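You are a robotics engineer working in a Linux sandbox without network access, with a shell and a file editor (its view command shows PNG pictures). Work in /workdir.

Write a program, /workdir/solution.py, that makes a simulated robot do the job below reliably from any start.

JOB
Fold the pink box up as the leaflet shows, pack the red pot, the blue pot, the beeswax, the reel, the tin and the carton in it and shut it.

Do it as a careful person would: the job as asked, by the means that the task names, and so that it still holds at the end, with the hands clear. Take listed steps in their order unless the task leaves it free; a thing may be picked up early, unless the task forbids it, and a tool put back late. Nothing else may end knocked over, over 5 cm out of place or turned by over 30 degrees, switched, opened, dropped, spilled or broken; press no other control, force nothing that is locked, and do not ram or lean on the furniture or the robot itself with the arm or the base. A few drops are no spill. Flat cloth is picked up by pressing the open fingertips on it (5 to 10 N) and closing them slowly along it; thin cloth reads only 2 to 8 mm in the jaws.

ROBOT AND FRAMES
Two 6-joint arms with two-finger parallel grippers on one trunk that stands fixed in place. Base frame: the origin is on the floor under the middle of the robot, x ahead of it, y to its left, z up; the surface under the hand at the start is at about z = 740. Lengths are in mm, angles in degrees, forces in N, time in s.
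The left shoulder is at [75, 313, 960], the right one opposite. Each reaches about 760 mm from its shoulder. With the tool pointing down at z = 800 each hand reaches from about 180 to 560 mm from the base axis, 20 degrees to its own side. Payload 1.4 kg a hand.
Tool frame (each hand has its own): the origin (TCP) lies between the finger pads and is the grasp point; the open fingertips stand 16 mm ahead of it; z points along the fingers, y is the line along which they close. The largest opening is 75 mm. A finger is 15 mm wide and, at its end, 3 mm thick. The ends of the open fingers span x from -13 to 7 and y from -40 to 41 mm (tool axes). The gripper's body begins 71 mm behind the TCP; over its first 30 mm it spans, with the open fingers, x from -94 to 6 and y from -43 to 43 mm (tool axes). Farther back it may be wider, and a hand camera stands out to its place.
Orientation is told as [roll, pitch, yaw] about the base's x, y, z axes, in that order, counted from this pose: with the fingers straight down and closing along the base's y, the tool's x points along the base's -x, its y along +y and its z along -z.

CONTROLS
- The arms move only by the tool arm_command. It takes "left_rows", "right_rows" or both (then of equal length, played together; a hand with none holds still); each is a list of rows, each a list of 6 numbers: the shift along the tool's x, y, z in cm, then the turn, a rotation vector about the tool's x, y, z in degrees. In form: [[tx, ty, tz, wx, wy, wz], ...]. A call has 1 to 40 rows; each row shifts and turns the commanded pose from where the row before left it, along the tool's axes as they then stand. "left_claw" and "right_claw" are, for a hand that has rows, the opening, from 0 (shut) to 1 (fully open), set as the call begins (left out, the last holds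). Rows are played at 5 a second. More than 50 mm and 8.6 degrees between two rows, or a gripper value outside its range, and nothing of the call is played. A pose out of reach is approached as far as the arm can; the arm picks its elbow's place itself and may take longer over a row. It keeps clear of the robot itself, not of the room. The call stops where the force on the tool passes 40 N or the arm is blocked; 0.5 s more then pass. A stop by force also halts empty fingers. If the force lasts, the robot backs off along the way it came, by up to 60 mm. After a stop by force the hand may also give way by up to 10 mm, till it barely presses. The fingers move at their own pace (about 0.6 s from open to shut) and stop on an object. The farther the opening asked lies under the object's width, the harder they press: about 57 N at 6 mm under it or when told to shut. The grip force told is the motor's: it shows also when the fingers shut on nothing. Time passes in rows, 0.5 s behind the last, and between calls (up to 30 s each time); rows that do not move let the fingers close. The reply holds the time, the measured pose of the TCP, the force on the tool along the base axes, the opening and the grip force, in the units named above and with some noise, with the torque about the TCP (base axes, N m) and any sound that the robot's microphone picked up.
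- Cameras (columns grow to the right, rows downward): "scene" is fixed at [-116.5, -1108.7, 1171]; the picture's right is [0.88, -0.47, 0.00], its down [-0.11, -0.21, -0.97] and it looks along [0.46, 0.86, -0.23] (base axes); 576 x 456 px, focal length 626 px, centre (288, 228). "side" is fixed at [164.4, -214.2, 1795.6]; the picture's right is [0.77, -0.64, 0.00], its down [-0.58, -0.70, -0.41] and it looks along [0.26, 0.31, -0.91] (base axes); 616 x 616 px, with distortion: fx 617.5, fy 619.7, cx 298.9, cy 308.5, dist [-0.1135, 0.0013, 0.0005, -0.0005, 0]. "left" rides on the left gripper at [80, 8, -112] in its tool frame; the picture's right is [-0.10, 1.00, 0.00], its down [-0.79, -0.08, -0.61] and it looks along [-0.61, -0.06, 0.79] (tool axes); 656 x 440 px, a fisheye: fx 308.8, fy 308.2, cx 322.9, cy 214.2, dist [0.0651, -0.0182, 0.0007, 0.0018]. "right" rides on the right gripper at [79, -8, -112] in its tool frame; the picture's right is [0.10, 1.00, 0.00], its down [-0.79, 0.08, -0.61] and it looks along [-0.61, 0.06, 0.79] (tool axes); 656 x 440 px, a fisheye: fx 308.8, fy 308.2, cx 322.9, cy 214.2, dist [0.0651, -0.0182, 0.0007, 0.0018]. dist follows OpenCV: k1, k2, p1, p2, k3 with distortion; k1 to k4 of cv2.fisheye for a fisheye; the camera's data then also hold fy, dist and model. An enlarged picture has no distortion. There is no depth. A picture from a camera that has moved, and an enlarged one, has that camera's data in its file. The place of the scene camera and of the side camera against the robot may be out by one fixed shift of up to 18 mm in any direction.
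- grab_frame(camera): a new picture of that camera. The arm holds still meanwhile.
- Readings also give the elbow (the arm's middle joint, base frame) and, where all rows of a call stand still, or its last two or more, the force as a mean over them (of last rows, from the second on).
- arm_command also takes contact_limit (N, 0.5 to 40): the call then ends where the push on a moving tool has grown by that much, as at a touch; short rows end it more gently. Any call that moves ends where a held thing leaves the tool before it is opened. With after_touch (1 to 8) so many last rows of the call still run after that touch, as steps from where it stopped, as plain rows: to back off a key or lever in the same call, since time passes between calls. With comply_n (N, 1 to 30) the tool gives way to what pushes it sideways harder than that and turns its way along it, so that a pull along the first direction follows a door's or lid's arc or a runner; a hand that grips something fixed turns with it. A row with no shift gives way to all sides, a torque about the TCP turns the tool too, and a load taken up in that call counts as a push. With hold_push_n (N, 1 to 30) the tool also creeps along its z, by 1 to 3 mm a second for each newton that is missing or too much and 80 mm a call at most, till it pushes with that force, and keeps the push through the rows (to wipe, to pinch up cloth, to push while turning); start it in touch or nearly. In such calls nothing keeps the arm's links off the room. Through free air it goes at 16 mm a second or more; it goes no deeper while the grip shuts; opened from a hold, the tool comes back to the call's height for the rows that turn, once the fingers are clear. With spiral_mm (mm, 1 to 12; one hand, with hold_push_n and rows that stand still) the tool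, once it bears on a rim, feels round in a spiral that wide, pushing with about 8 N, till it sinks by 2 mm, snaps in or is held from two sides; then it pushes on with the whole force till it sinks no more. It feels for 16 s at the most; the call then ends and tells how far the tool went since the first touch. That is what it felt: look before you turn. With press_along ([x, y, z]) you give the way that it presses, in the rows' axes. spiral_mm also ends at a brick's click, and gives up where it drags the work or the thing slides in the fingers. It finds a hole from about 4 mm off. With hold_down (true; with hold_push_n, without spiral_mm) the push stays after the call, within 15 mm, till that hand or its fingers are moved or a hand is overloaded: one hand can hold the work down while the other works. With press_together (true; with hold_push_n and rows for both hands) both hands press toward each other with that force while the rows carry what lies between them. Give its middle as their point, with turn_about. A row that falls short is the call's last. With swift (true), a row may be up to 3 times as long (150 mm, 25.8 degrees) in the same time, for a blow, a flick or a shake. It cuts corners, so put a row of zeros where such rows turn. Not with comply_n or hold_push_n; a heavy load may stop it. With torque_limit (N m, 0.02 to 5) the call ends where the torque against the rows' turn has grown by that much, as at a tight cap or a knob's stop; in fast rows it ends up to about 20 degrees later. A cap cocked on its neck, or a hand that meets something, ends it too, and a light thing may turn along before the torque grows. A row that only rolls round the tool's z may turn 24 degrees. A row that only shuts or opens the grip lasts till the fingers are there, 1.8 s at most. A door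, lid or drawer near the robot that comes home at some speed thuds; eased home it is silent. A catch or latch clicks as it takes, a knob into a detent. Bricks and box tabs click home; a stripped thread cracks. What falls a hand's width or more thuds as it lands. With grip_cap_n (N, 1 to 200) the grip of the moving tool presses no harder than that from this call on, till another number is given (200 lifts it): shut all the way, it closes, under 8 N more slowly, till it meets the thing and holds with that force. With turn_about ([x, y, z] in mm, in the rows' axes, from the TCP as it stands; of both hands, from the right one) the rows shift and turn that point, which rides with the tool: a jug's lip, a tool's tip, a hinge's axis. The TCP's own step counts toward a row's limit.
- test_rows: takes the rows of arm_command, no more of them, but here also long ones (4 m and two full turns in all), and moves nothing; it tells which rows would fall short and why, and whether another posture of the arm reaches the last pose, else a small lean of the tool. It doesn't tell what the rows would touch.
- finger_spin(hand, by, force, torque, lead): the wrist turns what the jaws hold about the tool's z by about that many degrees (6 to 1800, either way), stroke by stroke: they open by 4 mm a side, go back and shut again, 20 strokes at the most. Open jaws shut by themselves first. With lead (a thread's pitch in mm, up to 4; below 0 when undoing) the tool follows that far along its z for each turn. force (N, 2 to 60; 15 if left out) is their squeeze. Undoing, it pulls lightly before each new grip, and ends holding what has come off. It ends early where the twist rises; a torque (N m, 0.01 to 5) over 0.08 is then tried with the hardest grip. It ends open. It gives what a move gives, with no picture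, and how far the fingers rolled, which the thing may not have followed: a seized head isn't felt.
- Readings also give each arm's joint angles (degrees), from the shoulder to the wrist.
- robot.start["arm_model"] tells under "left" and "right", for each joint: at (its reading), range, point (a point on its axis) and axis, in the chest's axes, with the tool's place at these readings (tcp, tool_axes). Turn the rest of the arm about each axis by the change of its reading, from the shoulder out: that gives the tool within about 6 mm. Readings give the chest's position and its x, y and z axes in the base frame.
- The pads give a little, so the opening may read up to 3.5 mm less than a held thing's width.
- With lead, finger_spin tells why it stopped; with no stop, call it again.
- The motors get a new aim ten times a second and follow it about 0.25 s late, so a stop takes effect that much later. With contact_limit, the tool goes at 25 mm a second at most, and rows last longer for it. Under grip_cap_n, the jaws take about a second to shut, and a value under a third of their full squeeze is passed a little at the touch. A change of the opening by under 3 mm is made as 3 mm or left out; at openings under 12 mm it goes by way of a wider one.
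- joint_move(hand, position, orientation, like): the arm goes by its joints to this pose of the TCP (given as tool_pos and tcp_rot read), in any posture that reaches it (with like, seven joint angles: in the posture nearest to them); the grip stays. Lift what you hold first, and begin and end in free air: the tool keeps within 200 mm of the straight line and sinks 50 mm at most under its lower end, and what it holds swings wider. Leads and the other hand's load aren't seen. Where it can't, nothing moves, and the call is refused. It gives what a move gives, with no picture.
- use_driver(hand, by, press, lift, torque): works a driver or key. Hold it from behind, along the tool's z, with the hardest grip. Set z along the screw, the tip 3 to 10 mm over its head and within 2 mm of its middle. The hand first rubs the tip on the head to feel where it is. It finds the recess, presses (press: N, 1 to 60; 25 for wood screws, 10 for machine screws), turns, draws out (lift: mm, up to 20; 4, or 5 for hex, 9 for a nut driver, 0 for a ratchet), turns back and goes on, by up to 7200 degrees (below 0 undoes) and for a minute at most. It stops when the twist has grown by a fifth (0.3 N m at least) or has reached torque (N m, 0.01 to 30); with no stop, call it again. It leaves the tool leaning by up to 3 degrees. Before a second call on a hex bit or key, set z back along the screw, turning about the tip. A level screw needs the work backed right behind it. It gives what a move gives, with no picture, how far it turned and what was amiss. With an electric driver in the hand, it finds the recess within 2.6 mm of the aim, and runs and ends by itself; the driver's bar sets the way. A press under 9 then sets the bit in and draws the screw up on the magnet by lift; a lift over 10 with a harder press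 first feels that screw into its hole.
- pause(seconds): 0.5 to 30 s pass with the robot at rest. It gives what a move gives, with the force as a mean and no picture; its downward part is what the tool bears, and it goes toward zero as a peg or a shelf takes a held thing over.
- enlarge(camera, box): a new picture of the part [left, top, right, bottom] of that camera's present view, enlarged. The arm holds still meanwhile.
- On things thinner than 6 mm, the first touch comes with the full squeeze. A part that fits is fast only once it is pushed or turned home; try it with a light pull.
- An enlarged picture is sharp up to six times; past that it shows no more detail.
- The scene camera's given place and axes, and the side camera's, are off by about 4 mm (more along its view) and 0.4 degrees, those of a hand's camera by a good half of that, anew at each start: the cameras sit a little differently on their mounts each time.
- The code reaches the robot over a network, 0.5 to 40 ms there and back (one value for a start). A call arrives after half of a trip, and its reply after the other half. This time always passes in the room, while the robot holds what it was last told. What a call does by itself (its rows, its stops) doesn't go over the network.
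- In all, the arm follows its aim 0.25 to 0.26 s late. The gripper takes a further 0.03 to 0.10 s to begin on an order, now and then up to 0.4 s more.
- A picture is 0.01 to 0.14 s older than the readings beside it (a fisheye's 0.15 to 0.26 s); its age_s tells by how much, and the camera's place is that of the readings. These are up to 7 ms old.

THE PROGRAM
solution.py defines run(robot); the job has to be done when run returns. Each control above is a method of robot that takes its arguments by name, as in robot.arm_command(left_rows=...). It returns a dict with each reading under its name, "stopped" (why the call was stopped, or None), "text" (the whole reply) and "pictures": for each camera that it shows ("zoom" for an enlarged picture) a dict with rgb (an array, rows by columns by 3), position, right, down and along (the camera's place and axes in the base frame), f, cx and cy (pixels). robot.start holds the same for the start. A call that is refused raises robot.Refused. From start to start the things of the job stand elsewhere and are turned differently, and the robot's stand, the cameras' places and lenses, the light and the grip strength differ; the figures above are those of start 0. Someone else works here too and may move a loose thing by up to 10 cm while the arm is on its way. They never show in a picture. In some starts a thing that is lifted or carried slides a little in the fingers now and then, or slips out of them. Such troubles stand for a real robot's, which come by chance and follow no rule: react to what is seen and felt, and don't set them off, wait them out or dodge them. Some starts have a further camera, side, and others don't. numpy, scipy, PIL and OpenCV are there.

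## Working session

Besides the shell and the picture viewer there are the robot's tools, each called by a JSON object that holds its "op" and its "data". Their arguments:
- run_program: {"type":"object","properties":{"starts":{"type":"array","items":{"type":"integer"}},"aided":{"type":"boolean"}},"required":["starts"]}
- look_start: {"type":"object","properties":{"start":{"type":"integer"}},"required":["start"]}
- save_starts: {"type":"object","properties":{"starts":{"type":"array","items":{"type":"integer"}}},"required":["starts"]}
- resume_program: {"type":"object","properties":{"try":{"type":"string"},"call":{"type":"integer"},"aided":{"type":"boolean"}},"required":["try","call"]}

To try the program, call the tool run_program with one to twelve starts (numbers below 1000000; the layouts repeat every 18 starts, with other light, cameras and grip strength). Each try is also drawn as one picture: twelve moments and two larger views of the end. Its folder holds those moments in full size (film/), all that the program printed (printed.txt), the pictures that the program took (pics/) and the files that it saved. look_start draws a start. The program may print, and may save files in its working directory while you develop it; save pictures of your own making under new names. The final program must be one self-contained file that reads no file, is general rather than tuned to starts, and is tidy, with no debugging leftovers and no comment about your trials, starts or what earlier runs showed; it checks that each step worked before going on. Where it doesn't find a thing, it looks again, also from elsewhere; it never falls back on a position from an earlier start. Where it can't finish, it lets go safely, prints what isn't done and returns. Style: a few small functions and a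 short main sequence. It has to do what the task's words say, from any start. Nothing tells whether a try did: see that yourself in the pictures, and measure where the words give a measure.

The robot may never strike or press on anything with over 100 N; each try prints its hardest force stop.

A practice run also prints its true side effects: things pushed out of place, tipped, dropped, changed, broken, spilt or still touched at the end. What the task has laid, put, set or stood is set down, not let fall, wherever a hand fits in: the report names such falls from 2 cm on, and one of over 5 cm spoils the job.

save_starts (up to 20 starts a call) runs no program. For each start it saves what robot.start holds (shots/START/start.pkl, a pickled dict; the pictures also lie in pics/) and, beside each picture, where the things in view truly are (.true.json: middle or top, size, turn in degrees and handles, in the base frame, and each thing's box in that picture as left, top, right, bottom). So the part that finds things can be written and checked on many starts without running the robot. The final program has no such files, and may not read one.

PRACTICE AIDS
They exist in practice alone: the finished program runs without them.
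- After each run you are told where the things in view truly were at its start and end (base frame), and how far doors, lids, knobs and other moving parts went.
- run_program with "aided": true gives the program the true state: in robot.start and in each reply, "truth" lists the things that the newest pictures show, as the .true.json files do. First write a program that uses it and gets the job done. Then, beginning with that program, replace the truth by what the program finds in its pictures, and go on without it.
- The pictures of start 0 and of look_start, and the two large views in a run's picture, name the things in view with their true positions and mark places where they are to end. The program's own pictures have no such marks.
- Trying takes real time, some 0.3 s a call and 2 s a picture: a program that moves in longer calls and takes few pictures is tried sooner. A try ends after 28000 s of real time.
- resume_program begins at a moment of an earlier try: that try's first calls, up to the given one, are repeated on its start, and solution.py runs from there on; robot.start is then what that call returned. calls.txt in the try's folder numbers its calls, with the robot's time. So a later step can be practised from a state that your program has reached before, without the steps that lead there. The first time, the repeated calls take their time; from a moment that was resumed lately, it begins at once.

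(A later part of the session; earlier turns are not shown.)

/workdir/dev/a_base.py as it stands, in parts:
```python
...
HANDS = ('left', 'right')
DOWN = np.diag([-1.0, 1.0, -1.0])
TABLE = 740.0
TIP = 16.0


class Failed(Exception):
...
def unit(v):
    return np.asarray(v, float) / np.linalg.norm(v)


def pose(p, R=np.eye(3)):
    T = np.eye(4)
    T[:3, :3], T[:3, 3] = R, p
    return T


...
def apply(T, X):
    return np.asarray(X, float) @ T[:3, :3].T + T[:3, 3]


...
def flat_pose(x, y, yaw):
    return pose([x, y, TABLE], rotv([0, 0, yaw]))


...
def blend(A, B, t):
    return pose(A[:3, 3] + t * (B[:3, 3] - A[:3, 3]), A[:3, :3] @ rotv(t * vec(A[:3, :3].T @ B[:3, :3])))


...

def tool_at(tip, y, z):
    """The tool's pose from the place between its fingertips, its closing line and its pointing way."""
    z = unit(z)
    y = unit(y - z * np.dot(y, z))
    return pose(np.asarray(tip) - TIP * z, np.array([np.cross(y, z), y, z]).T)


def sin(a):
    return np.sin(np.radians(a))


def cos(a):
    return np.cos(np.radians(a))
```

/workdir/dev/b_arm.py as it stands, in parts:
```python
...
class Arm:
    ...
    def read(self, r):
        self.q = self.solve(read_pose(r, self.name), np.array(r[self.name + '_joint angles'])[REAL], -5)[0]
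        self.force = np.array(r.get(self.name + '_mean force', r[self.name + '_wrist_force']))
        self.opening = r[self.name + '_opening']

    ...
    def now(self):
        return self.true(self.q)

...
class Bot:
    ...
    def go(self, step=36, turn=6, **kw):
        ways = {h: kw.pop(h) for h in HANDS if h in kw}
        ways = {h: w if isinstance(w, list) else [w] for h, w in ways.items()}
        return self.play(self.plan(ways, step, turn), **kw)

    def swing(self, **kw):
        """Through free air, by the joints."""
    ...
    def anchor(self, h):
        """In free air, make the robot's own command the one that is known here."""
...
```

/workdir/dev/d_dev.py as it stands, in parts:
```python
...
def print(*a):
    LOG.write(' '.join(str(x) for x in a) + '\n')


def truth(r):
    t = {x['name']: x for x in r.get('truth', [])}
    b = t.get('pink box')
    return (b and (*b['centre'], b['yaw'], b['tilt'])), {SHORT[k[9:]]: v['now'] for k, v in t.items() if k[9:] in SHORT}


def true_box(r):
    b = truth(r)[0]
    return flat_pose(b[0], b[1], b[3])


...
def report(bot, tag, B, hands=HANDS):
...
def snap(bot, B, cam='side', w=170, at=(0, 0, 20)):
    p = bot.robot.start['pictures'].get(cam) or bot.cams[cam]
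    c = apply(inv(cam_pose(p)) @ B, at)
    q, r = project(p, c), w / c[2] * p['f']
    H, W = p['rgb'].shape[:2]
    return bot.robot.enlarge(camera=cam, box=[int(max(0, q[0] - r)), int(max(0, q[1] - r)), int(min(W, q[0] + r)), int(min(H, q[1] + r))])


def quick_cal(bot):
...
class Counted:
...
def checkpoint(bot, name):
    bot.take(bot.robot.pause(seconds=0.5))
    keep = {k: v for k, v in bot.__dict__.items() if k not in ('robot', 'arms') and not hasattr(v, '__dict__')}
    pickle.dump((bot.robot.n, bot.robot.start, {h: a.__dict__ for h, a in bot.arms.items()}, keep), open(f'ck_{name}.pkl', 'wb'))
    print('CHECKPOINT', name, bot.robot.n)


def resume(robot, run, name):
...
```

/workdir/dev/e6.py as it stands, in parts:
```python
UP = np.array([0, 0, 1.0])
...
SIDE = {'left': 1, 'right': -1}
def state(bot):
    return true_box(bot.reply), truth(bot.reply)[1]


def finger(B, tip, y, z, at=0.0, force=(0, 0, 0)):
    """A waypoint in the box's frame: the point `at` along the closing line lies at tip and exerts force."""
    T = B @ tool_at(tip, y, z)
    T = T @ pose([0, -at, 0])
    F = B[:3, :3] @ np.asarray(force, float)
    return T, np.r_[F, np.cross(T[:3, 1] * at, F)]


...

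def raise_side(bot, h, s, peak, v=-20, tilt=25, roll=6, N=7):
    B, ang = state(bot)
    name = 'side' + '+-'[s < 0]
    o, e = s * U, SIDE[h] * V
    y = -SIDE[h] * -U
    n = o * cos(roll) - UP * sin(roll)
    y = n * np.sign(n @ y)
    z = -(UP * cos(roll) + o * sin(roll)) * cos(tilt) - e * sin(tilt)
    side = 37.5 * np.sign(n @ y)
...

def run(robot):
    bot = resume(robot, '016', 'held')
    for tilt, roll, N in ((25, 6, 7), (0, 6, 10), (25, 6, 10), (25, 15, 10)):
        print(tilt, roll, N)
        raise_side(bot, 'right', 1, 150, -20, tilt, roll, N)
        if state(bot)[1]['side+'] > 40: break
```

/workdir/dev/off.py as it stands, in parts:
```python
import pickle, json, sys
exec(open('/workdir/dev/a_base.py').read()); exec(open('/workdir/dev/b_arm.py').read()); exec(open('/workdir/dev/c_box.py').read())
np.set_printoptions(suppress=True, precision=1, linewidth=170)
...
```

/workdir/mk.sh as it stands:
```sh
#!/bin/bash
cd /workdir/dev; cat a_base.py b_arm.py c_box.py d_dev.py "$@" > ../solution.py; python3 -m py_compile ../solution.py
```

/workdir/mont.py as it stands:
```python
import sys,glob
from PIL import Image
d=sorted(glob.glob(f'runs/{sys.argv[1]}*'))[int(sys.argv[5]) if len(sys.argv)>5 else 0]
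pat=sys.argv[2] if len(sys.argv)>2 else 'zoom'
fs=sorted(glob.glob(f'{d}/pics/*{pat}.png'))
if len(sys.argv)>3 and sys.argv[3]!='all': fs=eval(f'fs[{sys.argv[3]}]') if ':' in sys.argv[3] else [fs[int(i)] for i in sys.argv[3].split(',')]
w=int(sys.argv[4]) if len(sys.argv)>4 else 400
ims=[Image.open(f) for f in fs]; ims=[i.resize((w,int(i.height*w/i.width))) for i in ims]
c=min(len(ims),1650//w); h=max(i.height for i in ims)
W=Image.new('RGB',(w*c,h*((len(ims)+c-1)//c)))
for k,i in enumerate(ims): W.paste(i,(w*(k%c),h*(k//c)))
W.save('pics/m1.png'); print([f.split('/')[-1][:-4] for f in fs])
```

```bash
cd /workdir && cat runs/017*/log.txt | sed 's/| l tip[^|]*//' | cut -c1-290
```

```text
25 6 7
down       t=39 | r tip [ 92.3 -21.4   8.5] d [-5.  -1.5  2.2] F [ 2.4  2.7 -7.4] L [ 0.4  0.5 -3.6] o74 | (369.0, -76.0, 741.0, -10.0, 0) {}
edge       t=41 | r tip [ 82.4 -22.2   7.7] d [-5.  -2.2  1.5] F [-9.   0.3 -2.3] L [-7.1 -0.  -1.7] o75 | (369.0, -76.0, 741.0, -10.0, 0) {}
t6         t=42 | r tip [ 82.4 -22.2   7.9] d [-4.8 -2.2 -3.4] F [-6.9  0.5  1.5] L [-7.2 -0.6  1.4] o75 | (369.0, -76.0, 741.0, -10.0, 0) {}
t10        t=42 | r tip [ 82.3 -22.2   8.6] d [-4.6 -2.3 -6. ] F [-6.9  0.8  1.7] L [-7.3 -0.7  1.7] o75 | (369.0, -76.0, 741.0, -10.0, 0) {'side+': 1}
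t15        t=43 | r tip [ 82.  -22.4   9.4] d [-4.2 -2.5 -9.3] F [-6.8  0.1  2.1] L [-7.4 -0.9  2.2] o75 | (369.0, -76.0, 741.0, -10.0, 0) {'side+': 2}
t20        t=44 | r tip [ 81.4 -22.9  12.5] d [ -3.6  -2.9 -10.2] F [-10.2   0.1   0.9] L [-7.6 -0.8  3.3] o75 | (368.0, -76.0, 741.0, -10.0, 0) {'side+': 6}
t25        t=44 | r tip [ 80.1 -24.1  14.3] d [ -3.4  -4.2 -12.3] F [-9.  -0.4  2.3] L [-7.7 -0.8  3.2] o75 | (367.0, -76.0, 741.0, -11.0, 0) {'side+': 7}
t30        t=45 | r tip [ 37.2 -30.1  16.6] d [-44.5 -10.2 -13.8] F [-2.9 -1.7  0.1] L [-1.7 -0.4  2.2] o74 | (366.0, -76.0, 741.0, -11.0, 0) {}
lifted     t=45 | r tip [ 37.2 -30.1  16.6] d [-44.5 -10.2 -13.8] F [-2.9 -1.7  0.1] L [-1.7 -0.4  2.2] o74 | (366.0, -76.0, 741.0, -11.0, 0) {}
rest       t=47 | r tip [ 34.7 -27.9  76.9] d [-2.7  2.1  0.3] F [0.3 0.8 1.2] L [ 0.2 -0.8  0.2] o74 | (366.0, -76.0, 741.0, -11.0, 0) {}
0 6 10
down       t=50 | r tip [ 99.6 -21.5   7.1] d [ 2.2 -1.6  3.2] F [ 0.2  0.6 -6.9] L [-0.6  0.2 -3.8] o74 | (366.0, -76.0, 741.0, -11.0, 0) {}
edge       t=52 | r tip [ 85.8 -27.6   8. ] d [-1.5 -7.7  4.1] F [-14.    1.3  -3.9] L [-9.6  0.7 -3.5] o74 | (366.0, -76.0, 741.0, -11.0, 0) {}
t6         t=53 | r tip [ 85.5 -28.1   8.4] d [-1.7 -8.2 -0.5] F [-14.6   0.3  -0.1] L [-9.5  0.8 -0.9] o74 | (366.0, -76.0, 741.0, -11.0, 0) {}
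t10        t=54 | r tip [ 85.4 -28.4   8.4] d [-1.5 -8.5 -3.8] F [-13.1   1.3   0.3] L [-9.6  0.9 -0.2] o74 | (366.0, -76.0, 741.0, -11.0, 0) {}
t15        t=55 | r tip [ 82.9 -31.    8.7] d [ -3.2 -11.1  -7.7] F [-10.    1.8   0.4] L [-10.1   1.6   0.6] o75 | (365.0, -75.0, 741.0, -12.0, 0) {}
t20        t=56 | r tip [ 78.4 -33.    9.8] d [ -6.6 -13.1 -10.6] F [-11.2  -0.1   1.9] L [-9.8  1.8  1.6] o75 | (362.0, -74.0, 741.0, -13.0, 0) {'side+': 1}
t25        t=56 | r tip [ 78.2 -33.3  10.5] d [ -5.3 -13.4 -13.8] F [-12.5   1.1   0.6] L [-9.9  2.   1.6] o75 | (361.0, -74.0, 741.0, -13.0, 0) {'side+': 2}
lifted     t=56 | r tip [ 78.2 -33.3  10.5] d [ -5.3 -13.4 -13.8] F [-12.5   1.1   0.6] L [-9.9  2.   1.6] o75 | (361.0, -74.0, 741.0, -13.0, 0) {'side+': 2}
rest       t=58 | r tip [ 78.8 -33.9  71.7] d [ 0.4 -0.7  1.3] F [1.9 1.6 1.6] L [-0.1  0.1 -1.1] o74 | (361.0, -74.0, 741.0, -13.0, 0) {}
25 6 10
down       t=62 | r tip [ 91.5 -23.8   8.2] d [-5.8 -3.9  1.9] F [ 1.8  0.7 -8.2] L [ 0.4  0.8 -3.6] o74 | (361.0, -74.0, 741.0, -13.0, 0) {}
edge       t=64 | r tip [ 80.9 -24.7   7.1] d [-6.5 -4.8  0.9] F [-7.9  2.3 -3.6] L [-9.9  0.4 -2.2] o75 | (361.0, -74.0, 741.0, -13.0, 0) {}
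t6         t=65 | r tip [ 80.9 -24.6   7.5] d [-6.4 -4.6 -3.7] F [-11.1   0.5   0.8] L [-10.   -0.2   1.3] o75 | (361.0, -74.0, 741.0, -13.0, 0) {}
t10        t=66 | r tip [ 80.5 -24.8   7.6] d [-6.4 -4.9 -7. ] F [-10.1   1.2   0.9] L [-10.2  -0.5   1.8] o75 | (360.0, -74.0, 741.0, -13.0, 0) {}
t15        t=66 | r tip [ 76.8 -27.5   8.8] d [ -9.3  -7.6 -10. ] F [-11.1  -0.8   2. ] L [-9.8 -0.2  2.5] o75 | (358.0, -73.0, 741.0, -14.0, 0) {'side+': 1}
t20        t=67 | r tip [ 72.  -30.9   9.6] d [-13.  -11.  -13.2] F [-9.2  0.9  0.4] L [-9.4  0.2  2.7] o75 | (354.0, -73.0, 741.0, -16.0, 0) {'side+': 2}
t25        t=68 | r tip [ 70.9 -31.6  10.7] d [-12.7 -11.7 -16. ] F [-11.5   0.3   1.6] L [-9.4  0.1  2.4] o75 | (353.0, -72.0, 741.0, -16.0, 0) {'side+': 3}
t30        t=68 | r tip [ 66.8 -34.5  12.4] d [-14.9 -14.6 -18.1] F [-10.7   0.1   1.5] L [-9.   0.7  2.5] o75 | (350.0, -72.0, 741.0, -18.0, 0) {'side+': 4}
t35        t=69 | r tip [ 62.4 -37.1  14.1] d [-17.2 -17.1 -19.9] F [-10.1   0.7   0.9] L [-8.8  0.7  3.4] o75 | (346.0, -71.0, 741.0, -19.0, 0) {'side+': 6}
t45        t=70 | r tip [  3.5 -46.5  19.8] d [-70.9 -26.6 -20.9] F [-0.8 -1.2 -0.7] L [0.4 1.4 0.9] o74 | (345.0, -71.0, 741.0, -20.0, 0) {'bear+': 1}
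lifted     t=70 | r tip [  3.5 -46.5  19.8] d [-70.9 -26.6 -20.9] F [-0.8 -1.2 -0.7] L [0.4 1.4 0.9] o74 | (345.0, -71.0, 741.0, -20.0, 0) {'bear+': 1}
rest       t=72 | r tip [  0.3 -45.8  80.1] d [-3.4  0.6  0.4] F [0.2 0.4 1.3] L [ 0.3 -0.8  0.7] o74 | (345.0, -71.0, 741.0, -20.0, 0) {'bear+': 1}
25 15 10
down       t=75 | r tip [ 93.1 -22.3  14.3] d [-5.3 -2.4  2.3] F [ 1.6  0.9 -7.1] L [ 0.2  0.1 -2.4] o74 | (345.0, -71.0, 741.0, -20.0, 0) {'bear+': 1}
edge       t=77 | r tip [ 82.7 -23.9  13.7] d [-5.8 -4.   1.7] F [-11.2   0.4  -3.6] L [-10.2  -0.   -1.7] o75 | (345.0, -71.0, 741.0, -20.0, 0) {'bear+': 1}
t6         t=78 | r tip [ 82.3 -24.1  15. ] d [-6.1 -4.2 -2. ] F [-10.8  -0.1   1.6] L [-10.   -0.3   0.3] o75 | (345.0, -71.0, 741.0, -20.0, 0) {'side+': 1, 'bear+': 1}
t10        t=79 | r tip [ 81.9 -24.4  15.1] d [-6.  -4.5 -5.3] F [-9.3  1.2  1.3] L [-10.   -0.5   0.8] o75 | (345.0, -71.0, 741.0, -20.0, 0) {'side+': 1, 'bear+': 1}
t15        t=80 | r tip [ 80.9 -25.1  15.1] d [-6.2 -5.2 -9.4] F [-9.3  0.7  1.5] L [-9.9 -0.7  2.3] o75 | (344.0, -71.0, 741.0, -20.0, 0) {'side+': 1, 'bear+': 1}
t20        t=80 | r tip [ 77.4 -28.1  16.4] d [ -8.7  -8.2 -12.1] F [-11.   -0.7   1. ] L [-9.5 -0.3  2.5] o75 | (341.0, -70.0, 741.0, -22.0, 0) {'side+': 2, 'bear+': 1}
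t25        t=81 | r tip [ 74.2 -30.4  18.3] d [-10.4 -10.5 -14.1] F [-10.    0.6   0.7] L [-9.3 -0.4  2.8] o75 | (339.0, -69.0, 741.0, -23.0, 0) {'side+': 4, 'bear+': 1}
t30        t=82 | r tip [ 20.9 -42.4  24.5] d [-61.9 -22.5 -11.7] F [-1.8 -0.9  0.7] L [-0.3  0.2  3.2] o74 | (337.0, -68.0, 741.0, -24.0, 0) {'bear+': 1}
lifted     t=82 | r tip [ 20.9 -42.4  24.5] d [-61.9 -22.5 -11.7] F [-1.8 -0.9  0.7] L [-0.3  0.2  3.2] o74 | (337.0, -68.0, 741.0, -24.0, 0) {'bear+': 1}
rest       t=84 | r tip [ 15.9 -42.4  84.1] d [-5.2 -0.  -0.4] F [-0.1  0.4  0.9] L [ 0.8 -0.5  0.2] o74 | (337.0, -68.0, 741.0, -24.0, 0) {'bear+': 1}
```

```bash
cd /workdir && python3 - <<'EOF'
s=open('/workdir/dev/e6.py').read()
i=s.index("def raise_side")
open('/workdir/dev/f_sk.py','w').write(s[:i]+'''def pry_side(bot, h, s, v=-35, tilt=25, a=9, press=20, grip=14, top=42):
    B, ang = state(bot)
    arm, o, e = bot.arms[h], s * U, SIDE[h] * V
    flip = SIDE[h] * s
    def at(w, roll, lift=0, f=0, a=a):
        n, up = o * cos(roll) + UP * sin(roll), UP * cos(roll) - o * sin(roll)
        return finger(B, o * (76.5 - a) + [0, v, 3 + 5.5 * sin(tilt) + lift], flip * n, -up * cos(tilt) - e * sin(tilt), -flip * (w / 2 + 1), -f * UP)
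    bot.swing(**{h: at(66, -3, 70)[0], h + '_claw': 66 / 75}, grip_cap_n=200)
    bot.go(**{h: [at(66, -3, 8), at(66, -3, 0, 4), at(66, -3, 0, press)]}, step=20)
    report(bot, 'down', B, [h])
    bot.go(**{h: at(54, -2, 0, press), h + '_claw': 0}, hold=4, grip_cap_n=grip)
    report(bot, 'shut', B, [h]); print(bot.reply[h + '_grip_force'])
    bot.go(**{h: [at(52, 20, 0, press), at(45, top, 0, press, 2)]}, turn=5)
    report(bot, 'rolled', B, [h])
    ok = arm.opening > 35
    bot.go(**{h: at(45, top, 0, 2, 2)})
    bot.go(**{h: [at(60, top, 10, 0, 2), at(75, 0, 60, 0, 10)], h + '_claw': 1}, grip_cap_n=200)
    report(bot, 'off', B, [h])
    return ok


def press_side(bot, h, s, peak, v=-20, tilt=25, roll=6, tau=.2):
    B, ang = state(bot)
    o, e, flip = s * U, SIDE[h] * V, SIDE[h] * s
    n, up = o * cos(roll) - UP * sin(roll), UP * cos(roll) + o * sin(roll)
    def at(x, z, f=(0, 0)):
        return finger(B, o * (76.5 + x) + [0, v, 1.5 + z + 5.5 * sin(tilt)], flip * n, -up * cos(tilt) - e * sin(tilt), flip * 37.5, f[0] * o + f[1] * UP)
    def on(t, load=1):
        f = load * tau / .04 * np.array([-sin(t), cos(t)])
        return at(48 * cos(t) + 2, max(2, 48 * sin(t) - 12), f * [1, 1] + [-2 * cos(t) * load, 0]) if t < 90 else at(36 * cos(t) + 1.5 * sin(t), 36 * sin(t) - 1.5 * cos(t), f)
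    th = ang['side' + '+-'[s < 0]]
    x = 48 * cos(th) + 12
    bot.swing(**{h: at(x, 75)[0], h + '_claw': 1})
    bot.go(**{h: [at(x, max(3, 48 * sin(th) - 14)), on(th, 0), on(th, .7)]}, step=20)
    report(bot, 'touch', B, [h])
    for t in (45, 70, 90, 120, 140, peak):
        if t > th + 5:
            bot.go(**{h: on(t)}, step=6, hold=1)
            report(bot, f'at {t}', B, [h])
    snap(bot, B, 'scene')
    bot.go(**{h: [on(130, .5), on(100, 0), at(18, 40), at(20, 75)]}, step=10)
    report(bot, 'rest', B, [h])
''')
open('/workdir/dev/e7.py','w').write('''

def run(robot):
    bot = resume(robot, '016', 'held')
    for s in (1, -1):
        name = 'side' + '+-'[s < 0]
        for i in range(3):
            if state(bot)[1][name] < 12: pry_side(bot, 'right', s)
        for peak in (150, 160, 170):
            if 12 < state(bot)[1][name] < 87: press_side(bot, 'right', s, peak)
    checkpoint(bot, 'sides')
''')
EOF
./mk.sh f_sk.py e7.py
```

```text
(no output)
```

{"op": "resume_program", "data": {"try": "016_start4", "call": 22, "aided": true}}

```text
start 4: the program ran to its end; ended at 123 s after 37 calls; force stops 3, the hardest at 42 N; side effects: kit box is still touched; picture: runs/018_start4/film.png
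truly, at the start (base frame, mm): pink box middle [369.0, -75.0, 741.0], turned -10.0 degrees; red pot middle [560.0, 60.0, 751.0], turned -143.0 degrees; pink box inside top [369.0, -74.0, 743.0], turned -10.0 degrees; blue pot middle [561.0, -37.0, 751.0], turned -4.0 degrees; beeswax middle [541.0, -313.0, 749.0], turned 22.0 degrees; reel middle [577.0, 238.0, 750.0], turned 22.0 degrees; tin middle [576.0, -145.0, 749.0], turned -73.0 degrees; carton middle [666.0, -89.0, 750.0], turned -138.0 degrees; pink box left back ear middle [288.0, 45.0, 741.0], turned to 0.0 degrees (shut 90.0, open 0.0); pink box left lid wing middle [316.0, 146.0, 741.0], turned to 0.0 degrees (shut 90.0, open 0.0); pink box back wall middle [387.0, 29.0, 741.0], turned to -0.0 degrees (shut 90.0, open 0.0); pink box lid middle [405.0, 128.0, 741.0], turned to 0.0 degrees (shut 90.0, open 0.0); pink box left side middle [270.0, -58.0, 741.0], turned to -0.0 degrees (shut 90.0, open 0.0); pink box lid flap middle [421.0, 222.0, 741.0], turned to 0.0 degrees (shut 90.0, open 0.0); pink box right lid wing middle [494.0, 115.0, 741.0], turned to 0.0 degrees (shut 90.0, open 0.0); pink box right back ear middle [486.0, 11.0, 741.0], turned to 0.0 degrees (shut 90.0, open 0.0)
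truly, at the end (base frame, mm): pink box middle [369.0, -75.0, 741.0], turned -10.0 degrees; red pot middle [560.0, 60.0, 751.0], turned -143.0 degrees; pink box inside top [369.0, -73.0, 743.0], turned -10.0 degrees; blue pot middle [561.0, -37.0, 751.0], turned -4.0 degrees; beeswax middle [541.0, -313.0, 749.0], turned 22.0 degrees; reel middle [577.0, 238.0, 750.0], turned 22.0 degrees; tin middle [576.0, -145.0, 749.0], turned -73.0 degrees; carton middle [666.0, -89.0, 750.0], turned -138.0 degrees; pink box back wall middle [387.0, 29.0, 742.0], turned to 0.0 degrees (shut 90.0, open 0.0); pink box left side middle [270.0, -58.0, 742.0], turned to 0.2 degrees (shut 90.0, open 0.0); pink box left front ear middle [252.0, -164.0, 742.0], turned to 0.1 degrees (shut 90.0, open 0.0); pink box left back ear middle [288.0, 46.0, 742.0], turned to 0.1 degrees (shut 90.0, open 0.0); pink box right back ear middle [486.0, 11.0, 742.0], turned to 0.2 degrees (shut 90.0, open 0.0); pink box right side middle [468.0, -93.0, 742.0], turned to 0.1 degrees (shut 90.0, open 0.0); pink box front wall middle [351.0, -179.0, 742.0], turned to 0.1 degrees (shut 90.0, open 0.0); pink box lid middle [405.0, 128.0, 742.0], turned to -0.0 degrees (shut 90.0, open 0.0)
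truly, parts that move: pink box left back ear turns from 90 (shut) to 0 (open) degrees: 0 at the start, 0 to 0.1 on the way, 0.1 at the end; pink box left lid wing turns from 90 (shut) to 0 (open) degrees: 0 at the start, 0 to 0 on the way, 0 at the end; pink box back wall turns from 90 (shut) to 0 (open) degrees: -0 at the start, -0 to 0.2 on the way, 0 at the end; pink box lid turns from 90 (shut) to 0 (open) degrees: 0 at the start, -0.2 to 0 on the way, -0 at the end; pink box left side turns from 90 (shut) to 0 (open) degrees: -0 at the start, -0 to 0.2 on the way, 0.2 at the end; pink box lid flap turns from 90 (shut) to 0 (open) degrees: 0 at the start, 0 to 0 on the way, 0 at the end; pink box right lid wing turns from 90 (shut) to 0 (open) degrees: 0 at the start, 0 to 0 on the way, 0 at the end; pink box right back ear turns from 90 (shut) to 0 (open) degrees: 0 at the start, 0 to 0.2 on the way, 0.2 at the end
```

```bash
cd /workdir && cat runs/018*/log.txt | sed 's/| l tip[^|]*//' | cut -c1-290; python3 mont.py 018
```

```text
down       t=41 | r tip [ 98.  -38.6   3.6] d [-3.7 -3.7  0.1] F [  5.2   2.3 -26.9] L [  2.8   0.9 -20.9] o65 | (369.0, -76.0, 741.0, -10.0, 0) {}
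shut       t=43 | r tip [ 94.3 -38.4   4.3] d [-1.4 -3.5 -0.1] F [  0.1   1.7 -22.9] L [  1.8   0.5 -20.8] o58 | (369.0, -76.0, 741.0, -10.0, 0) {'side+': 1}
13.3
rolled     t=47 | r tip [ 64.2 -47.4  -1.8] d [-27.8 -12.4 -22.9] F [ 10.4   2.7 -27.2] L [ 10.5   2.8 -30.4] o1 | (369.0, -76.0, 741.0, -10.0, 0) {}
off        t=52 | r tip [103.6 -33.4  64.2] d [-1.5  1.5 -1.2] F [6.1 1.3 0.1] L [ 0.  -0.4  1.2] o74 | (369.0, -76.0, 741.0, -10.0, 0) {}
down       t=57 | r tip [ 98.1 -40.4   3.6] d [-3.5 -5.5  0.1] F [  5.9   2.1 -27.1] L [  2.7   1.1 -21.4] o65 | (369.0, -76.0, 741.0, -10.0, 0) {}
shut       t=59 | r tip [ 94.6 -39.1   4.3] d [-1.1 -4.1 -0. ] F [ -1.4   0.7 -22.6] L [  2.    0.8 -21.6] o58 | (369.0, -76.0, 741.0, -10.0, 0) {'side+': 1}
12.4
rolled     t=61 | r tip [ 71.2 -47.7   6. ] d [-20.9 -12.7 -15.2] F [ 11.2   3.4 -31.1] L [ 11.    3.8 -31. ] o25 | (369.0, -76.0, 741.0, -10.0, 0) {}
off        t=67 | r tip [104.6 -33.5  64.6] d [-0.6  1.4 -0.8] F [ 4.8  2.3 -0.2] L [ 0.1 -0.2  0.5] o75 | (369.0, -76.0, 741.0, -10.0, 0) {}
down       t=72 | r tip [ 99.  -38.5   3.6] d [-2.7 -3.6  0. ] F [  6.3   2.5 -26.8] L [  2.5   0.7 -21.2] o66 | (369.0, -76.0, 741.0, -10.0, 0) {}
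shut       t=74 | r tip [ 94.9 -37.8   4.3] d [-0.8 -2.9 -0. ] F [ -1.5   0.7 -22.6] L [  1.8   0.4 -21.5] o59 | (369.0, -76.0, 741.0, -10.0, 0) {}
8.7
rolled     t=76 | r tip [ 71.4 -46.7   5.8] d [-20.6 -11.7 -15.3] F [  9.8   4.3 -28.9] L [ 10.6   3.5 -30.9] o24 | (369.0, -76.0, 741.0, -10.0, 0) {}
off        t=81 | r tip [103.1 -34.6  64.3] d [-2.1  0.4 -1. ] F [ 1.8 -0.1 -0.6] L [-0.1 -0.4  1.1] o75 | (369.0, -76.0, 741.0, -10.0, 0) {}
   stop: None [('right hand out of reach, approached as far as the arm can', "row 15 (row 15: the arm would meet the robot's body; short by 5.0 mm and 1.0 degrees)")]
down       t=87 | r tip [-106.2  -45.9    0.2] d [0. 0. 0.] F [  2.    2.4 -22.4] L [0. 0. 0.] o66 | (369.0, -76.0, 741.0, -10.0, 0) {}
   stop: None [('right hand out of reach, approached as far as the arm can', "row 2 (row 2: the arm would meet the robot's body; short by 4.0 mm and 1.0 degrees)")]
shut       t=88 | r tip [-105.9  -46.3   -0.1] d [0. 0. 0.] F [  2.8   2.8 -25.5] L [0. 0. 0.] o65 | (369.0, -76.0, 741.0, -10.0, 0) {}
12.1
   stop: stopped in row 14 (right hand): the force on the tool passed its limit at 41 N (the readings are from after the stop); the commanded pose is now the measured one []
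rolled     t=91 | r tip [-87.5 -40.   10.1] d [0. 0. 0.] F [-2.7  0.4 -5.8] L [0. 0. 0.] o28 | (369.0, -76.0, 741.0, -10.0, 0) {}
off        t=95 | r tip [-107.4  -41.1   59.7] d [-2.5 -6.3 -5.7] F [-2.6 -1.6  0.3] L [-0.9 -0.5  7. ] o75 | (369.0, -76.0, 741.0, -10.0, 0) {}
   stop: None [('right hand out of reach, approached as far as the arm can', "row 15 (row 15: the arm would meet the robot's body; short by 6.0 mm and 1.0 degrees)")]
down       t=100 | r tip [-108.   -53.4   -3. ] d [0. 0. 0.] F [  4.9   1.9 -30.1] L [0. 0. 0.] o66 | (369.0, -76.0, 741.0, -10.0, 0) {}
   stop: stopped in row 5 (right hand): the force on the tool passed its limit at 42 N (the readings are from after the stop); the commanded pose is now the measured one [('right hand out of reach, approached as far as the arm can', "row 4 (row 4: the arm would meet the robot's body; short
shut       t=101 | r tip [-106.6  -49.1    0.6] d [0. 0. 0.] F [ 3.4  1.  -9.8] L [0. 0. 0.] o62 | (369.0, -76.0, 742.0, -10.0, 0) {}
8.1
rolled     t=105 | r tip [-94.1 -41.7  28.3] d [-2.3 -6.8  7.4] F [ -0.1   1.3 -26.2] L [ -3.2   2.6 -24. ] o63 | (369.0, -76.0, 742.0, -10.0, 0) {}
off        t=111 | r tip [-104.6  -39.5   61.1] d [ 0.2 -4.6 -4.2] F [-2.7 -1.8  1.8] L [-0.4  0.1  1.1] o75 | (369.0, -76.0, 741.0, -10.0, 0) {}
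   stop: None [('right hand out of reach, approached as far as the arm can', "row 15 (row 15: the arm would meet the robot's body; short by 4.0 mm and 1.0 degrees)")]
down       t=115 | r tip [-106.8  -50.3   -2.1] d [0. 0. 0.] F [  4.5   3.2 -28.6] L [0. 0. 0.] o66 | (369.0, -75.0, 741.0, -10.0, 0) {}
   stop: None [('right hand out of reach, approached as far as the arm can', "row 4 (row 4: the arm would meet the robot's body; short by 5.0 mm and 1.0 degrees)")]
shut       t=116 | r tip [-106.7  -50.6   -2.2] d [0. 0. 0.] F [  5.5   5.  -31.7] L [0. 0. 0.] o65 | (369.0, -75.0, 742.0, -10.0, 0) {}
11.8
   stop: stopped in row 3 (right hand): the force on the tool passed its limit at 41 N (the readings are from after the stop); the commanded pose is now the measured one []
rolled     t=117 | r tip [-103.8  -45.6    3.2] d [0. 0. 0.] F [ 1.1  1.5 -6.7] L [0. 0. 0.] o63 | (369.0, -75.0, 741.0, -10.0, 0) {}
off        t=122 | r tip [-104.9  -39.6   62.3] d [-0.1 -4.8 -3.1] F [-2.2 -0.9  1.5] L [-0.5 -0.1  2.2] o75 | (369.0, -75.0, 741.0, -10.0, 0) {}
CHECKPOINT sides 59Traceback (most recent call last):
  File "/workdir/mont.py", line 9, in <module>
    c=min(len(ims),1650//w); h=max(i.height for i in ims)
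                               ~~~^^^^^^^^^^^^^^^^^^^^^^^
ValueError: max() iterable argument is empty
```

```bash
cd /workdir && cat > dev/e7.py <<'EOF'

def trial(bot, h, s, tilt, a, turn, v=-62, press=20, grip=14, top=26):
    B, ang = state(bot)
    arm, o, e = bot.arms[h], s * U, SIDE[h] * V
    flip = SIDE[h] * s
    def at(w, roll, lift=0, f=0, a=a):
        n, up = o * cos(roll) + UP * sin(roll), UP * cos(roll) - o * sin(roll)
        return finger(B, o * (76.5 - a) + [0, v, 3 + 5.5 * sin(tilt) + lift], flip * n, -up * cos(tilt) - e * sin(tilt), -flip * (w / 2 + 1), -f * UP)
    w0 = min(75, a + 57)
    bot.swing(**{h: at(w0, -3, 40)[0], h + '_claw': w0 / 75}, grip_cap_n=200)
    bot.go(**{h: [at(w0, -3, 8), at(w0, -3, 0, 4), at(w0, -3, 0, press)]}, step=20)
    bot.go(**{h: at(a + 45, -3, 0, press), h + '_claw': 0}, hold=4, grip_cap_n=grip)
    out = [bot.reply[h + '_grip_force']]
    for r in ((5, 12, 19, top) if turn < 3 else (top,)):
        bot.go(**{h: at(arm.opening, r, 0, press)}, turn=turn)
        out.append((round(state(bot)[1]['side+']), round(arm.opening), round(np.degrees(np.arcsin(flip * arm.now[2, 1])))))
    bot.go(**{h: at(arm.opening, top, 0, 2)})
    bot.go(**{h: [at(60, top, 10, 0), at(75, 0, 50, 0)], h + '_claw': 1}, grip_cap_n=200)
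    print(tilt, a, turn, grip, out, state(bot)[1]['side+'])
    bot.go(**{h: [at(75, 10, 20, 0, -40), at(75, 10, 0, 14, -40), at(75, 10, 0, 0, -40), at(75, 10, 30, 0, -40)]}, step=15)
    print('    flat', state(bot)[1]['side+'])


def run(robot):
    bot = resume(robot, '016', 'held')
    for tilt, a, turn, grip in ((0, 9, 5, 14), (0, 9, 2, 14), (25, 9, 2, 14), (12, 9, 2, 14), (0, 18, 2, 14), (0, 9, 2, 10), (0, 9, 2, 18), (0, 9, 5, 18), (12, 9, 5, 18), (0, 18, 5, 14)):
        trial(bot, 'right', 1, tilt, a, turn, grip=grip)
EOF
./mk.sh f_sk.py e7.py
```

```text
(no output)
```

{"op": "resume_program", "data": {"try": "016_start4", "call": 22, "aided": true}}

```text
start 4: the program ran to its end; ended at 253 s after 88 calls; force stops 0; side effects: kit box is still touched; picture: runs/019_start4/film.png
truly, at the start (base frame, mm): pink box middle [369.0, -75.0, 741.0], turned -10.0 degrees; red pot middle [560.0, 60.0, 751.0], turned -143.0 degrees; pink box inside top [369.0, -74.0, 743.0], turned -10.0 degrees; blue pot middle [561.0, -37.0, 751.0], turned -4.0 degrees; beeswax middle [541.0, -313.0, 749.0], turned 22.0 degrees; reel middle [577.0, 238.0, 750.0], turned 22.0 degrees; tin middle [576.0, -145.0, 749.0], turned -73.0 degrees; carton middle [666.0, -89.0, 750.0], turned -138.0 degrees; pink box left back ear middle [288.0, 45.0, 741.0], turned to 0.0 degrees (shut 90.0, open 0.0); pink box left lid wing middle [316.0, 146.0, 741.0], turned to 0.0 degrees (shut 90.0, open 0.0); pink box back wall middle [387.0, 29.0, 741.0], turned to -0.0 degrees (shut 90.0, open 0.0); pink box lid middle [405.0, 128.0, 741.0], turned to 0.0 degrees (shut 90.0, open 0.0); pink box left side middle [270.0, -58.0, 741.0], turned to -0.0 degrees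 (shut 90.0, open 0.0); pink box lid flap middle [421.0, 222.0, 741.0], turned to 0.0 degrees (shut 90.0, open 0.0); pink box right lid wing middle [494.0, 115.0, 741.0], turned to 0.0 degrees (shut 90.0, open 0.0); pink box right back ear middle [486.0, 11.0, 741.0], turned to 0.0 degrees (shut 90.0, open 0.0)
truly, at the end (base frame, mm): pink box middle [351.0, -66.0, 741.0], turned -18.0 degrees; red pot middle [560.0, 60.0, 751.0], turned -143.0 degrees; pink box inside top [351.0, -64.0, 743.0], turned -18.0 degrees; blue pot middle [561.0, -37.0, 751.0], turned -4.0 degrees; beeswax middle [541.0, -313.0, 749.0], turned 22.0 degrees; reel middle [577.0, 238.0, 750.0], turned 22.0 degrees; tin middle [576.0, -145.0, 749.0], turned -73.0 degrees; carton middle [666.0, -89.0, 750.0], turned -138.0 degrees; pink box back wall middle [383.0, 35.0, 741.0], turned to 0.0 degrees (shut 90.0, open 0.0); pink box right front ear middle [413.0, -199.0, 745.0], turned to 0.6 degrees (shut 90.0, open 0.0); pink box right side middle [446.0, -97.0, 745.0], turned to 8.7 degrees (shut 90.0, open 0.0); pink box right back ear middle [479.0, 3.0, 745.0], turned to 0.2 degrees (shut 90.0, open 0.0); pink box left side middle [255.0, -35.0, 742.0], turned to 0.2 degrees (shut 90.0, open 0.0); pink box left back ear middle [288.0, 65.0, 742.0], turned to 0.3 degrees (shut 90.0, open 0.0); pink box front wall middle [318.0, -167.0, 742.0], turned to 0.3 degrees (shut 90.0, open 0.0); pink box lid middle [415.0, 130.0, 741.0], turned to -0.0 degrees (shut 90.0, open 0.0)
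truly, parts that move: pink box left back ear turns from 90 (shut) to 0 (open) degrees: 0 at the start, 0 to 0.3 on the way, 0.3 at the end; pink box left lid wing turns from 90 (shut) to 0 (open) degrees: 0 at the start, 0 to 0 on the way, 0 at the end; pink box back wall turns from 90 (shut) to 0 (open) degrees: -0 at the start, -0 to 0.2 on the way, 0 at the end; pink box lid turns from 90 (shut) to 0 (open) degrees: 0 at the start, -0.2 to 0 on the way, -0 at the end; pink box left side turns from 90 (shut) to 0 (open) degrees: -0 at the start, -0 to 0.2 on the way, 0.2 at the end; pink box lid flap turns from 90 (shut) to 0 (open) degrees: 0 at the start, 0 to 0 on the way, 0 at the end; pink box right lid wing turns from 90 (shut) to 0 (open) degrees: 0 at the start, 0 to 0 on the way, 0 at the end; pink box right back ear turns from 90 (shut) to 0 (open) degrees: 0 at the start, 0 to 0.2 on the way, 0.2 at the end
```

```bash
cd /workdir && cat runs/019*/log.txt | sed 's/| l tip[^|]*//' | cut -c1-290
```

```text
0 9 5 14 [14.2, (11, 41, 26)] 10.6
    flat 6.9
0 9 2 14 [13.0, (16, 58, 5), (25, 56, 12), (32, 49, 20), (38, 44, 27)] 17.3
    flat 8.3
   stop: stopped in row 12 (right hand): the held thing left the tool; the commanded pose is now the measured one []
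25 9 2 14 [11.7, (17, 57, 4), (26, 52, 11), (32, 44, 19), (40, 43, 27)] 18.9
    flat 8.5
12 9 2 14 [8.6, (18, 44, 7), (25, 44, 14), (32, 44, 20), (39, 44, 27)] 15.7
    flat 8.4
0 18 2 14 [14.5, (18, 67, 5), (28, 65, 11), (38, 57, 19), (38, 45, 27)] 15.4
    flat 8.5
0 9 2 10 [13.2, (17, 56, 4), (26, 56, 11), (34, 52, 19), (39, 44, 27)] 16.6
    flat 8.5
0 9 2 18 [14.9, (17, 57, 4), (26, 51, 12), (32, 44, 20), (40, 44, 27)] 16.8
    flat 8.6
0 9 5 18 [15.0, (40, 48, 26)] 14.8
    flat 8.5
12 9 5 18 [14.6, (41, 49, 25)] 15.7
    flat 8.5
0 18 5 14 [8.8, (47, 57, 26)] 19.6
    flat 8.7
```

```bash
cd /workdir && python3 - <<'EOF'
s=open('dev/a_base.py').read()
i=s.index("def tool_at"); j=s.index("def sin(")
s=s[:i]+'''def tool_at(tip, line, up, camera):
    """The tool's pose from the place between its fingertips, its closing line, the way up its fingers and its camera's side."""
    z = -unit(up)
    y = unit(line - z * np.dot(line, z))
    y = y * np.sign(np.cross(y, z) @ camera)
    return pose(np.asarray(tip) - TIP * z, np.array([np.cross(y, z), y, z]).T)


'''+s[j:]
s=s.replace("TIP = 16.0\n","TIP = 16.0\nU, V, UP = np.eye(3)\n")
open('dev/a_base.py','w').write(s)
EOF
cat > dev/f_sk.py <<'EOF'


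HOME = (380.0, -40.0)


def turned(a, b, angle):
    return a * cos(angle) + b * sin(angle)


def named(kind, s):
    return kind + '+-'[s < 0]


def look(bot):
    bot.box, bot.angles = true_box(bot.reply), truth(bot.reply)[1]


def finger(bot, tip, line, up, camera, half=0.0, force=(0, 0, 0)):
    """A waypoint in the box's frame: the fingertip `half` along the closing line lies at tip and exerts force."""
    R = bot.box[:3, :3]
    F = R @ np.asarray(force, float)
    return bot.box @ tool_at(tip - line * half, line, up, camera), np.r_[F, np.cross(R @ line * half, F)]


def move(bot, h, way, opening=None, **options):
    if opening is not None:
        options[h + '_claw'] = float(np.clip(opening / 75, 0, 1))
    return bot.go(**{h: way}, **options)


def reach(bot, h, way, opening=None, **options):
    if opening is not None:
        options[h + '_claw'] = float(np.clip(opening / 75, 0, 1))
    ok = bot.swing(**{h: way[0]}, **options)
    bot.anchor(h)
    return ok


def own(bot, h):
    """The box's axis that points to this hand's side."""
    return V if h == bot.back else -V


def near(bot):
    return -U * np.sign(bot.box[0, 0])


def hold(bot, h, v, lean=30, press=20):
    up = turned(UP, own(bot, h), lean)
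    at = lambda z, f=0: finger(bot, np.array([0, v, z]), V, up, near(bot), 0, -f * UP)
    reach(bot, h, at(100), 0)
    move(bot, h, [at(15), at(3), at(3, press)], step=20, hold=1)
    report(bot, 'hold', bot.box, [h])


def let_go(bot, h, height=100):
    arm = bot.arms[h]
    T = pose([0, 0, 3]) @ arm.now
    move(bot, h, [T, pose([0, 0, height]) @ T], step=25)


def park(bot, h):
    s = 1 if h == 'left' else -1
    reach(bot, h, (pose([300, 340 * s, 900], DOWN),))


def drag(bot, press=9):
    look(bot)
    goal = flat_pose(HOME[0], HOME[1] * (1 if bot.back == 'left' else -1), 0 if bot.back == 'left' else 180)
    start = bot.box
    spots = {bot.front: -40 * near(bot) + [0, -108, 3], bot.back: -40 * near(bot) + [0, 240, 3]}
    ups = {h: unit(np.r_[-0.25 * unit((apply(start, p) - bot.arms[h].points[0])[:2]), 1]) for h, p in spots.items()}
    def at(h, B, z=0, f=0, pull=np.zeros(3)):
        return tool_at(apply(B, spots[h] + z * UP), V, ups[h], -U), -f * UP + pull
    bot.swing(**{h: at(h, start, 60)[0] for h in HANDS}, left_claw=0, right_claw=0)
    ways = {}
    for h in HANDS:
        pull = 0.37 * press * unit(apply(goal, spots[h]) - apply(start, spots[h]))
        ways[h] = [at(h, start, 10), at(h, start), at(h, start, 0, press), at(h, start, 0, press, pull)]
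        ways[h] += [at(h, blend(start, goal, t), 0, press, pull) for t in (0.25, 0.5, 0.75, 1)] + [at(h, goal, 0, press)]
    bot.go(**ways, step=12)
    report(bot, 'dragged', goal)
    bot.go(**{h: [pose([0, 0, 3]) @ bot.arms[h].now, pose([0, 0, 80]) @ bot.arms[h].now] for h in HANDS})
    report(bot, 'off', goal)


def pry(bot, h, name, out, crease, width, along, camera, tilt=0, press=20, grip=12, top=28):
    arm, angle = bot.arms[h], bot.angles[name]
    a = 6 if angle < 6 else min(66 - width * cos(angle), 30)
    span = a + width * cos(angle)
    def at(w, roll, lift=0, f=0):
        up = turned(turned(UP, -out, roll), camera, tilt)
        return finger(bot, along + out * (crease - a) + UP * (3 + 5.5 * sin(tilt) + lift), turned(out, UP, roll), up, camera, -w / 2 - 1, -f * UP)
    reach(bot, h, at(span + 9, -3, 70), span + 9, grip_cap_n=200)
    move(bot, h, [at(span + 9, -3, 8), at(span + 9, -3, 0, 4), at(span + 9, -3, 0, press)], step=20)
    move(bot, h, at(span - 2, -3, 0, press), 0, hold=4, grip_cap_n=grip)
    for roll in (top / 2, top):
        move(bot, h, at(arm.opening - 2, roll, 0, press), turn=2)
        report(bot, f'rolled {roll}', bot.box, [h])
        if arm.opening < 30:
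            break
    w = arm.opening
    move(bot, h, at(w, roll, 0, 2))
    move(bot, h, [at(w + 15, roll, 15), at(w + 15, 10, 70)], w + 25, grip_cap_n=200)
    report(bot, 'pried', bot.box, [h])


def overfold(bot, h, name, out, crease, width, along, camera, peak, tilt=20, roll=6, tau=0.2):
    line, up = turned(out, -UP, roll), turned(turned(UP, out, roll), camera, tilt)
    r = width - 12
    def at(x, z, f=(0, 0)):
        return finger(bot, along + out * (crease + x) + UP * (1.5 + z + 5.5 * sin(tilt)), line, up, camera, 37.5, f[0] * out + f[1] * UP)
    def on(t, load=1):
        f = load * tau / (width - 8) * 1000 * np.array([-sin(t), cos(t)])
        if t < 90:
            return at(width * cos(t) + 2, max(2, width * sin(t) - 12), f + [-2 * cos(t) * load, 0])
        return at(r * cos(t) + 1.5 * sin(t), r * sin(t) - 1.5 * cos(t), f)
    angle = bot.angles[name]
    x = width * cos(angle) + 12
    reach(bot, h, at(x, 75), 75)
    move(bot, h, [at(x, max(3, width * sin(angle) - 14)), on(angle, 0), on(angle, 0.7)], step=20)
    report(bot, 'touch', bot.box, [h])
    for t in (45, 70, 90, 120, 140, peak):
        if t > angle + 5:
            move(bot, h, on(t), step=6, hold=1)
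            report(bot, f'at {t}', bot.box, [h])
    move(bot, h, [on(130, 0.5), on(100, 0), at(18, width - 8), at(20, 75)], step=10)
    report(bot, 'rest', bot.box, [h])


def fold_sides(bot):
    h = bot.front
    hold(bot, bot.back, 55)
    for s in (1, -1):
        name = named('side', s)
        for _ in range(5):
            look(bot)
            if bot.angles[name] < 22:
                pry(bot, h, name, s * U, 76.5, 48, -55 * V, -V)
        for peak in (150, 160, 170):
            look(bot)
            if 12 < bot.angles[name] < 86:
                overfold(bot, h, name, s * U, 76.5, 48, -30 * V, -V, peak, 20 if s * U @ near(bot) < 0 else 8)
    let_go(bot, bot.back)
EOF
cat > dev/e7.py <<'EOF'

def run(robot):
    bot = Bot(Counted(robot))
    quick_cal(bot)
    bot.front, bot.back = 'right', 'left'
    drag(bot)
    look(bot)
    checkpoint(bot, 'home')
    fold_sides(bot)
    checkpoint(bot, 'sides')
EOF
./mk.sh f_sk.py e7.py
```

```text
(no output)
```

{"op": "run_program", "data": {"starts": [7], "aided": true}}

```text
start 7: the program crashed; ended at 40 s after 24 calls; force stops 0; side effects: kit box is still touched; picture: runs/020_start7/film.png
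truly, at the start (base frame, mm): pink box middle [412.0, -73.0, 741.0], turned 14.0 degrees; red pot middle [551.0, 137.0, 751.0], turned 111.0 degrees; pink box inside top [412.0, -72.0, 743.0], turned 14.0 degrees; blue pot middle [646.0, 150.0, 751.0], turned 173.0 degrees; beeswax middle [608.0, -199.0, 749.0], turned 101.0 degrees; reel middle [554.0, 213.0, 750.0], turned -159.0 degrees; tin middle [645.0, -263.0, 749.0], turned -57.0 degrees; carton middle [617.0, -20.0, 750.0], turned -153.0 degrees; teal peg bar middle [436.0, -628.0, 753.0], turned -87.0 degrees; pink box left lid wing middle [275.0, 109.0, 741.0], turned to 0.0 degrees (shut 90.0, open 0.0); pink box lid middle [363.0, 127.0, 741.0], turned to 0.0 degrees (shut 90.0, open 0.0); pink peg bar middle [486.0, -632.0, 753.0], turned 88.0 degrees; pink box lid flap middle [341.0, 220.0, 741.0], turned to 0.0 degrees (shut 90.0, open 0.0); pink box right lid wing middle [451.0, 152.0, 741.0], turned to 0.0 degrees (shut 90.0, open 0.0); pink box left back ear middle [290.0, 5.0, 741.0], turned to 0.0 degrees (shut 90.0, open 0.0); pink peg bar middle [536.0, -628.0, 753.0], turned -89.0 degrees
truly, at the end (base frame, mm): pink box middle [390.0, -56.0, 741.0], turned 5.0 degrees; red pot middle [551.0, 137.0, 751.0], turned 111.0 degrees; pink box inside top [390.0, -54.0, 743.0], turned 5.0 degrees; blue pot middle [646.0, 150.0, 751.0], turned 173.0 degrees; beeswax middle [608.0, -199.0, 749.0], turned 101.0 degrees; reel middle [554.0, 213.0, 750.0], turned -159.0 degrees; tin middle [645.0, -263.0, 749.0], turned -57.0 degrees; carton middle [617.0, -20.0, 750.0], turned -153.0 degrees; pink box back wall middle [380.0, 50.0, 741.0], turned to 0.1 degrees (shut 90.0, open 0.0); pink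 box front wall middle [399.0, -161.0, 742.0], turned to 0.0 degrees (shut 90.0, open 0.0); pink box wall top middle [402.0, -188.0, 742.0], turned to 0.2 degrees (shut 90.0, open 0.0); pink box left back ear middle [280.0, 40.0, 741.0], turned to 0.1 degrees (shut 90.0, open 0.0); pink box right back ear middle [480.0, 58.0, 742.0], turned to 0.1 degrees (shut 90.0, open 0.0); pink box inner wall middle [404.0, -215.0, 742.0], turned to 0.0 degrees (shut 90.0, open 0.0); pink box left side middle [290.0, -65.0, 741.0], turned to 0.1 degrees (shut 90.0, open 0.0); pink box right front ear middle [500.0, -154.0, 742.0], turned to 0.1 degrees (shut 90.0, open 0.0)
truly, parts that move: pink box left lid wing turns from 90 (shut) to 0 (open) degrees: 0 at the start, 0 to 0 on the way, 0 at the end; pink box lid turns from 90 (shut) to 0 (open) degrees: 0 at the start, 0 to 0 on the way, 0 at the end; pink box lid flap turns from 90 (shut) to 0 (open) degrees: 0 at the start, 0 to 0.1 on the way, 0.1 at the end; pink box right lid wing turns from 90 (shut) to 0 (open) degrees: 0 at the start, 0 to 0.3 on the way, 0.3 at the end; pink box left back ear turns from 90 (shut) to 0 (open) degrees: 0 at the start, 0 to 0.1 on the way, 0.1 at the end; pink box left front ear turns from 90 (shut) to 0 (open) degrees: -0 at the start, -0 to -0 on the way, -0 at the end; pink box inner wall turns from 90 (shut) to 0 (open) degrees: 0 at the start, 0 to 0 on the way, 0 at the end; pink box wall top turns from 90 (shut) to 0 (open) degrees: -0 at the start, -0 to 0.2 on the way, 0.2 at the end
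Traceback (most recent call last):
  File "solution.py", line 686, in run
    fold_sides(bot)
    ~~~~~~~~~~^^^^^
  File "solution.py", line 671, in fold_sides
    if bot.angles[name] < 22:
       ~~~~~~~~~~^^^^^^
KeyError: 'side+'
```

```bash
cd /workdir && cat runs/020*/log.txt | cut -c1-250
```

```text
left [-1.   2.  -2.6  3.6  1.1 -0.2  0.1 -2.4 -2.3 -0.  -0.1 -0.1] 0.99
right [ 0.6  1.6 -2.2  2.2  2.5 -2.5  0.8  1.5  1.4  0.1  0.1 -0. ] 0.8
dragged    t=30 | l tip [ 24.2 234.1   0.5] d [-15.6  -5.9  -2.5] F [  1.6   0.5 -12.4] L [  2.3   1.2 -10.3] o0 | r tip [  50.9 -112.7    1.9] d [11.  -4.6 -1.1] F [-3.   1.3 -7.6] L [-2.9  0.4 -5. ] o0 | (390.0, -56.0, 742.0, 5.0, 0) {}
off        t=32 | l tip [ 23.8 232.   81.7] d [-0.3 -2.2  1.2] F [0.7 0.4 1. ] L [ 0.3  0.3 -0.6] o0 | r tip [  51.9 -115.6   82.3] d [ 1.1 -2.8  0.4] F [-0.1 -0.1  1.9] L [ 0.1  0.6 -0.7] o0 | (390.0, -56.0, 742.0, 5.0, 0) {}
CHECKPOINT home 22
hold       t=40 | l tip [-6.8 60.5 -4.9] d [-6.7  5.4 -7.9] F [  0.   -0.6 -23.9] L [  0.2   0.3 -18.6] o0 | (390.0, -56.0, 741.0, 5.0, 0) {}
```

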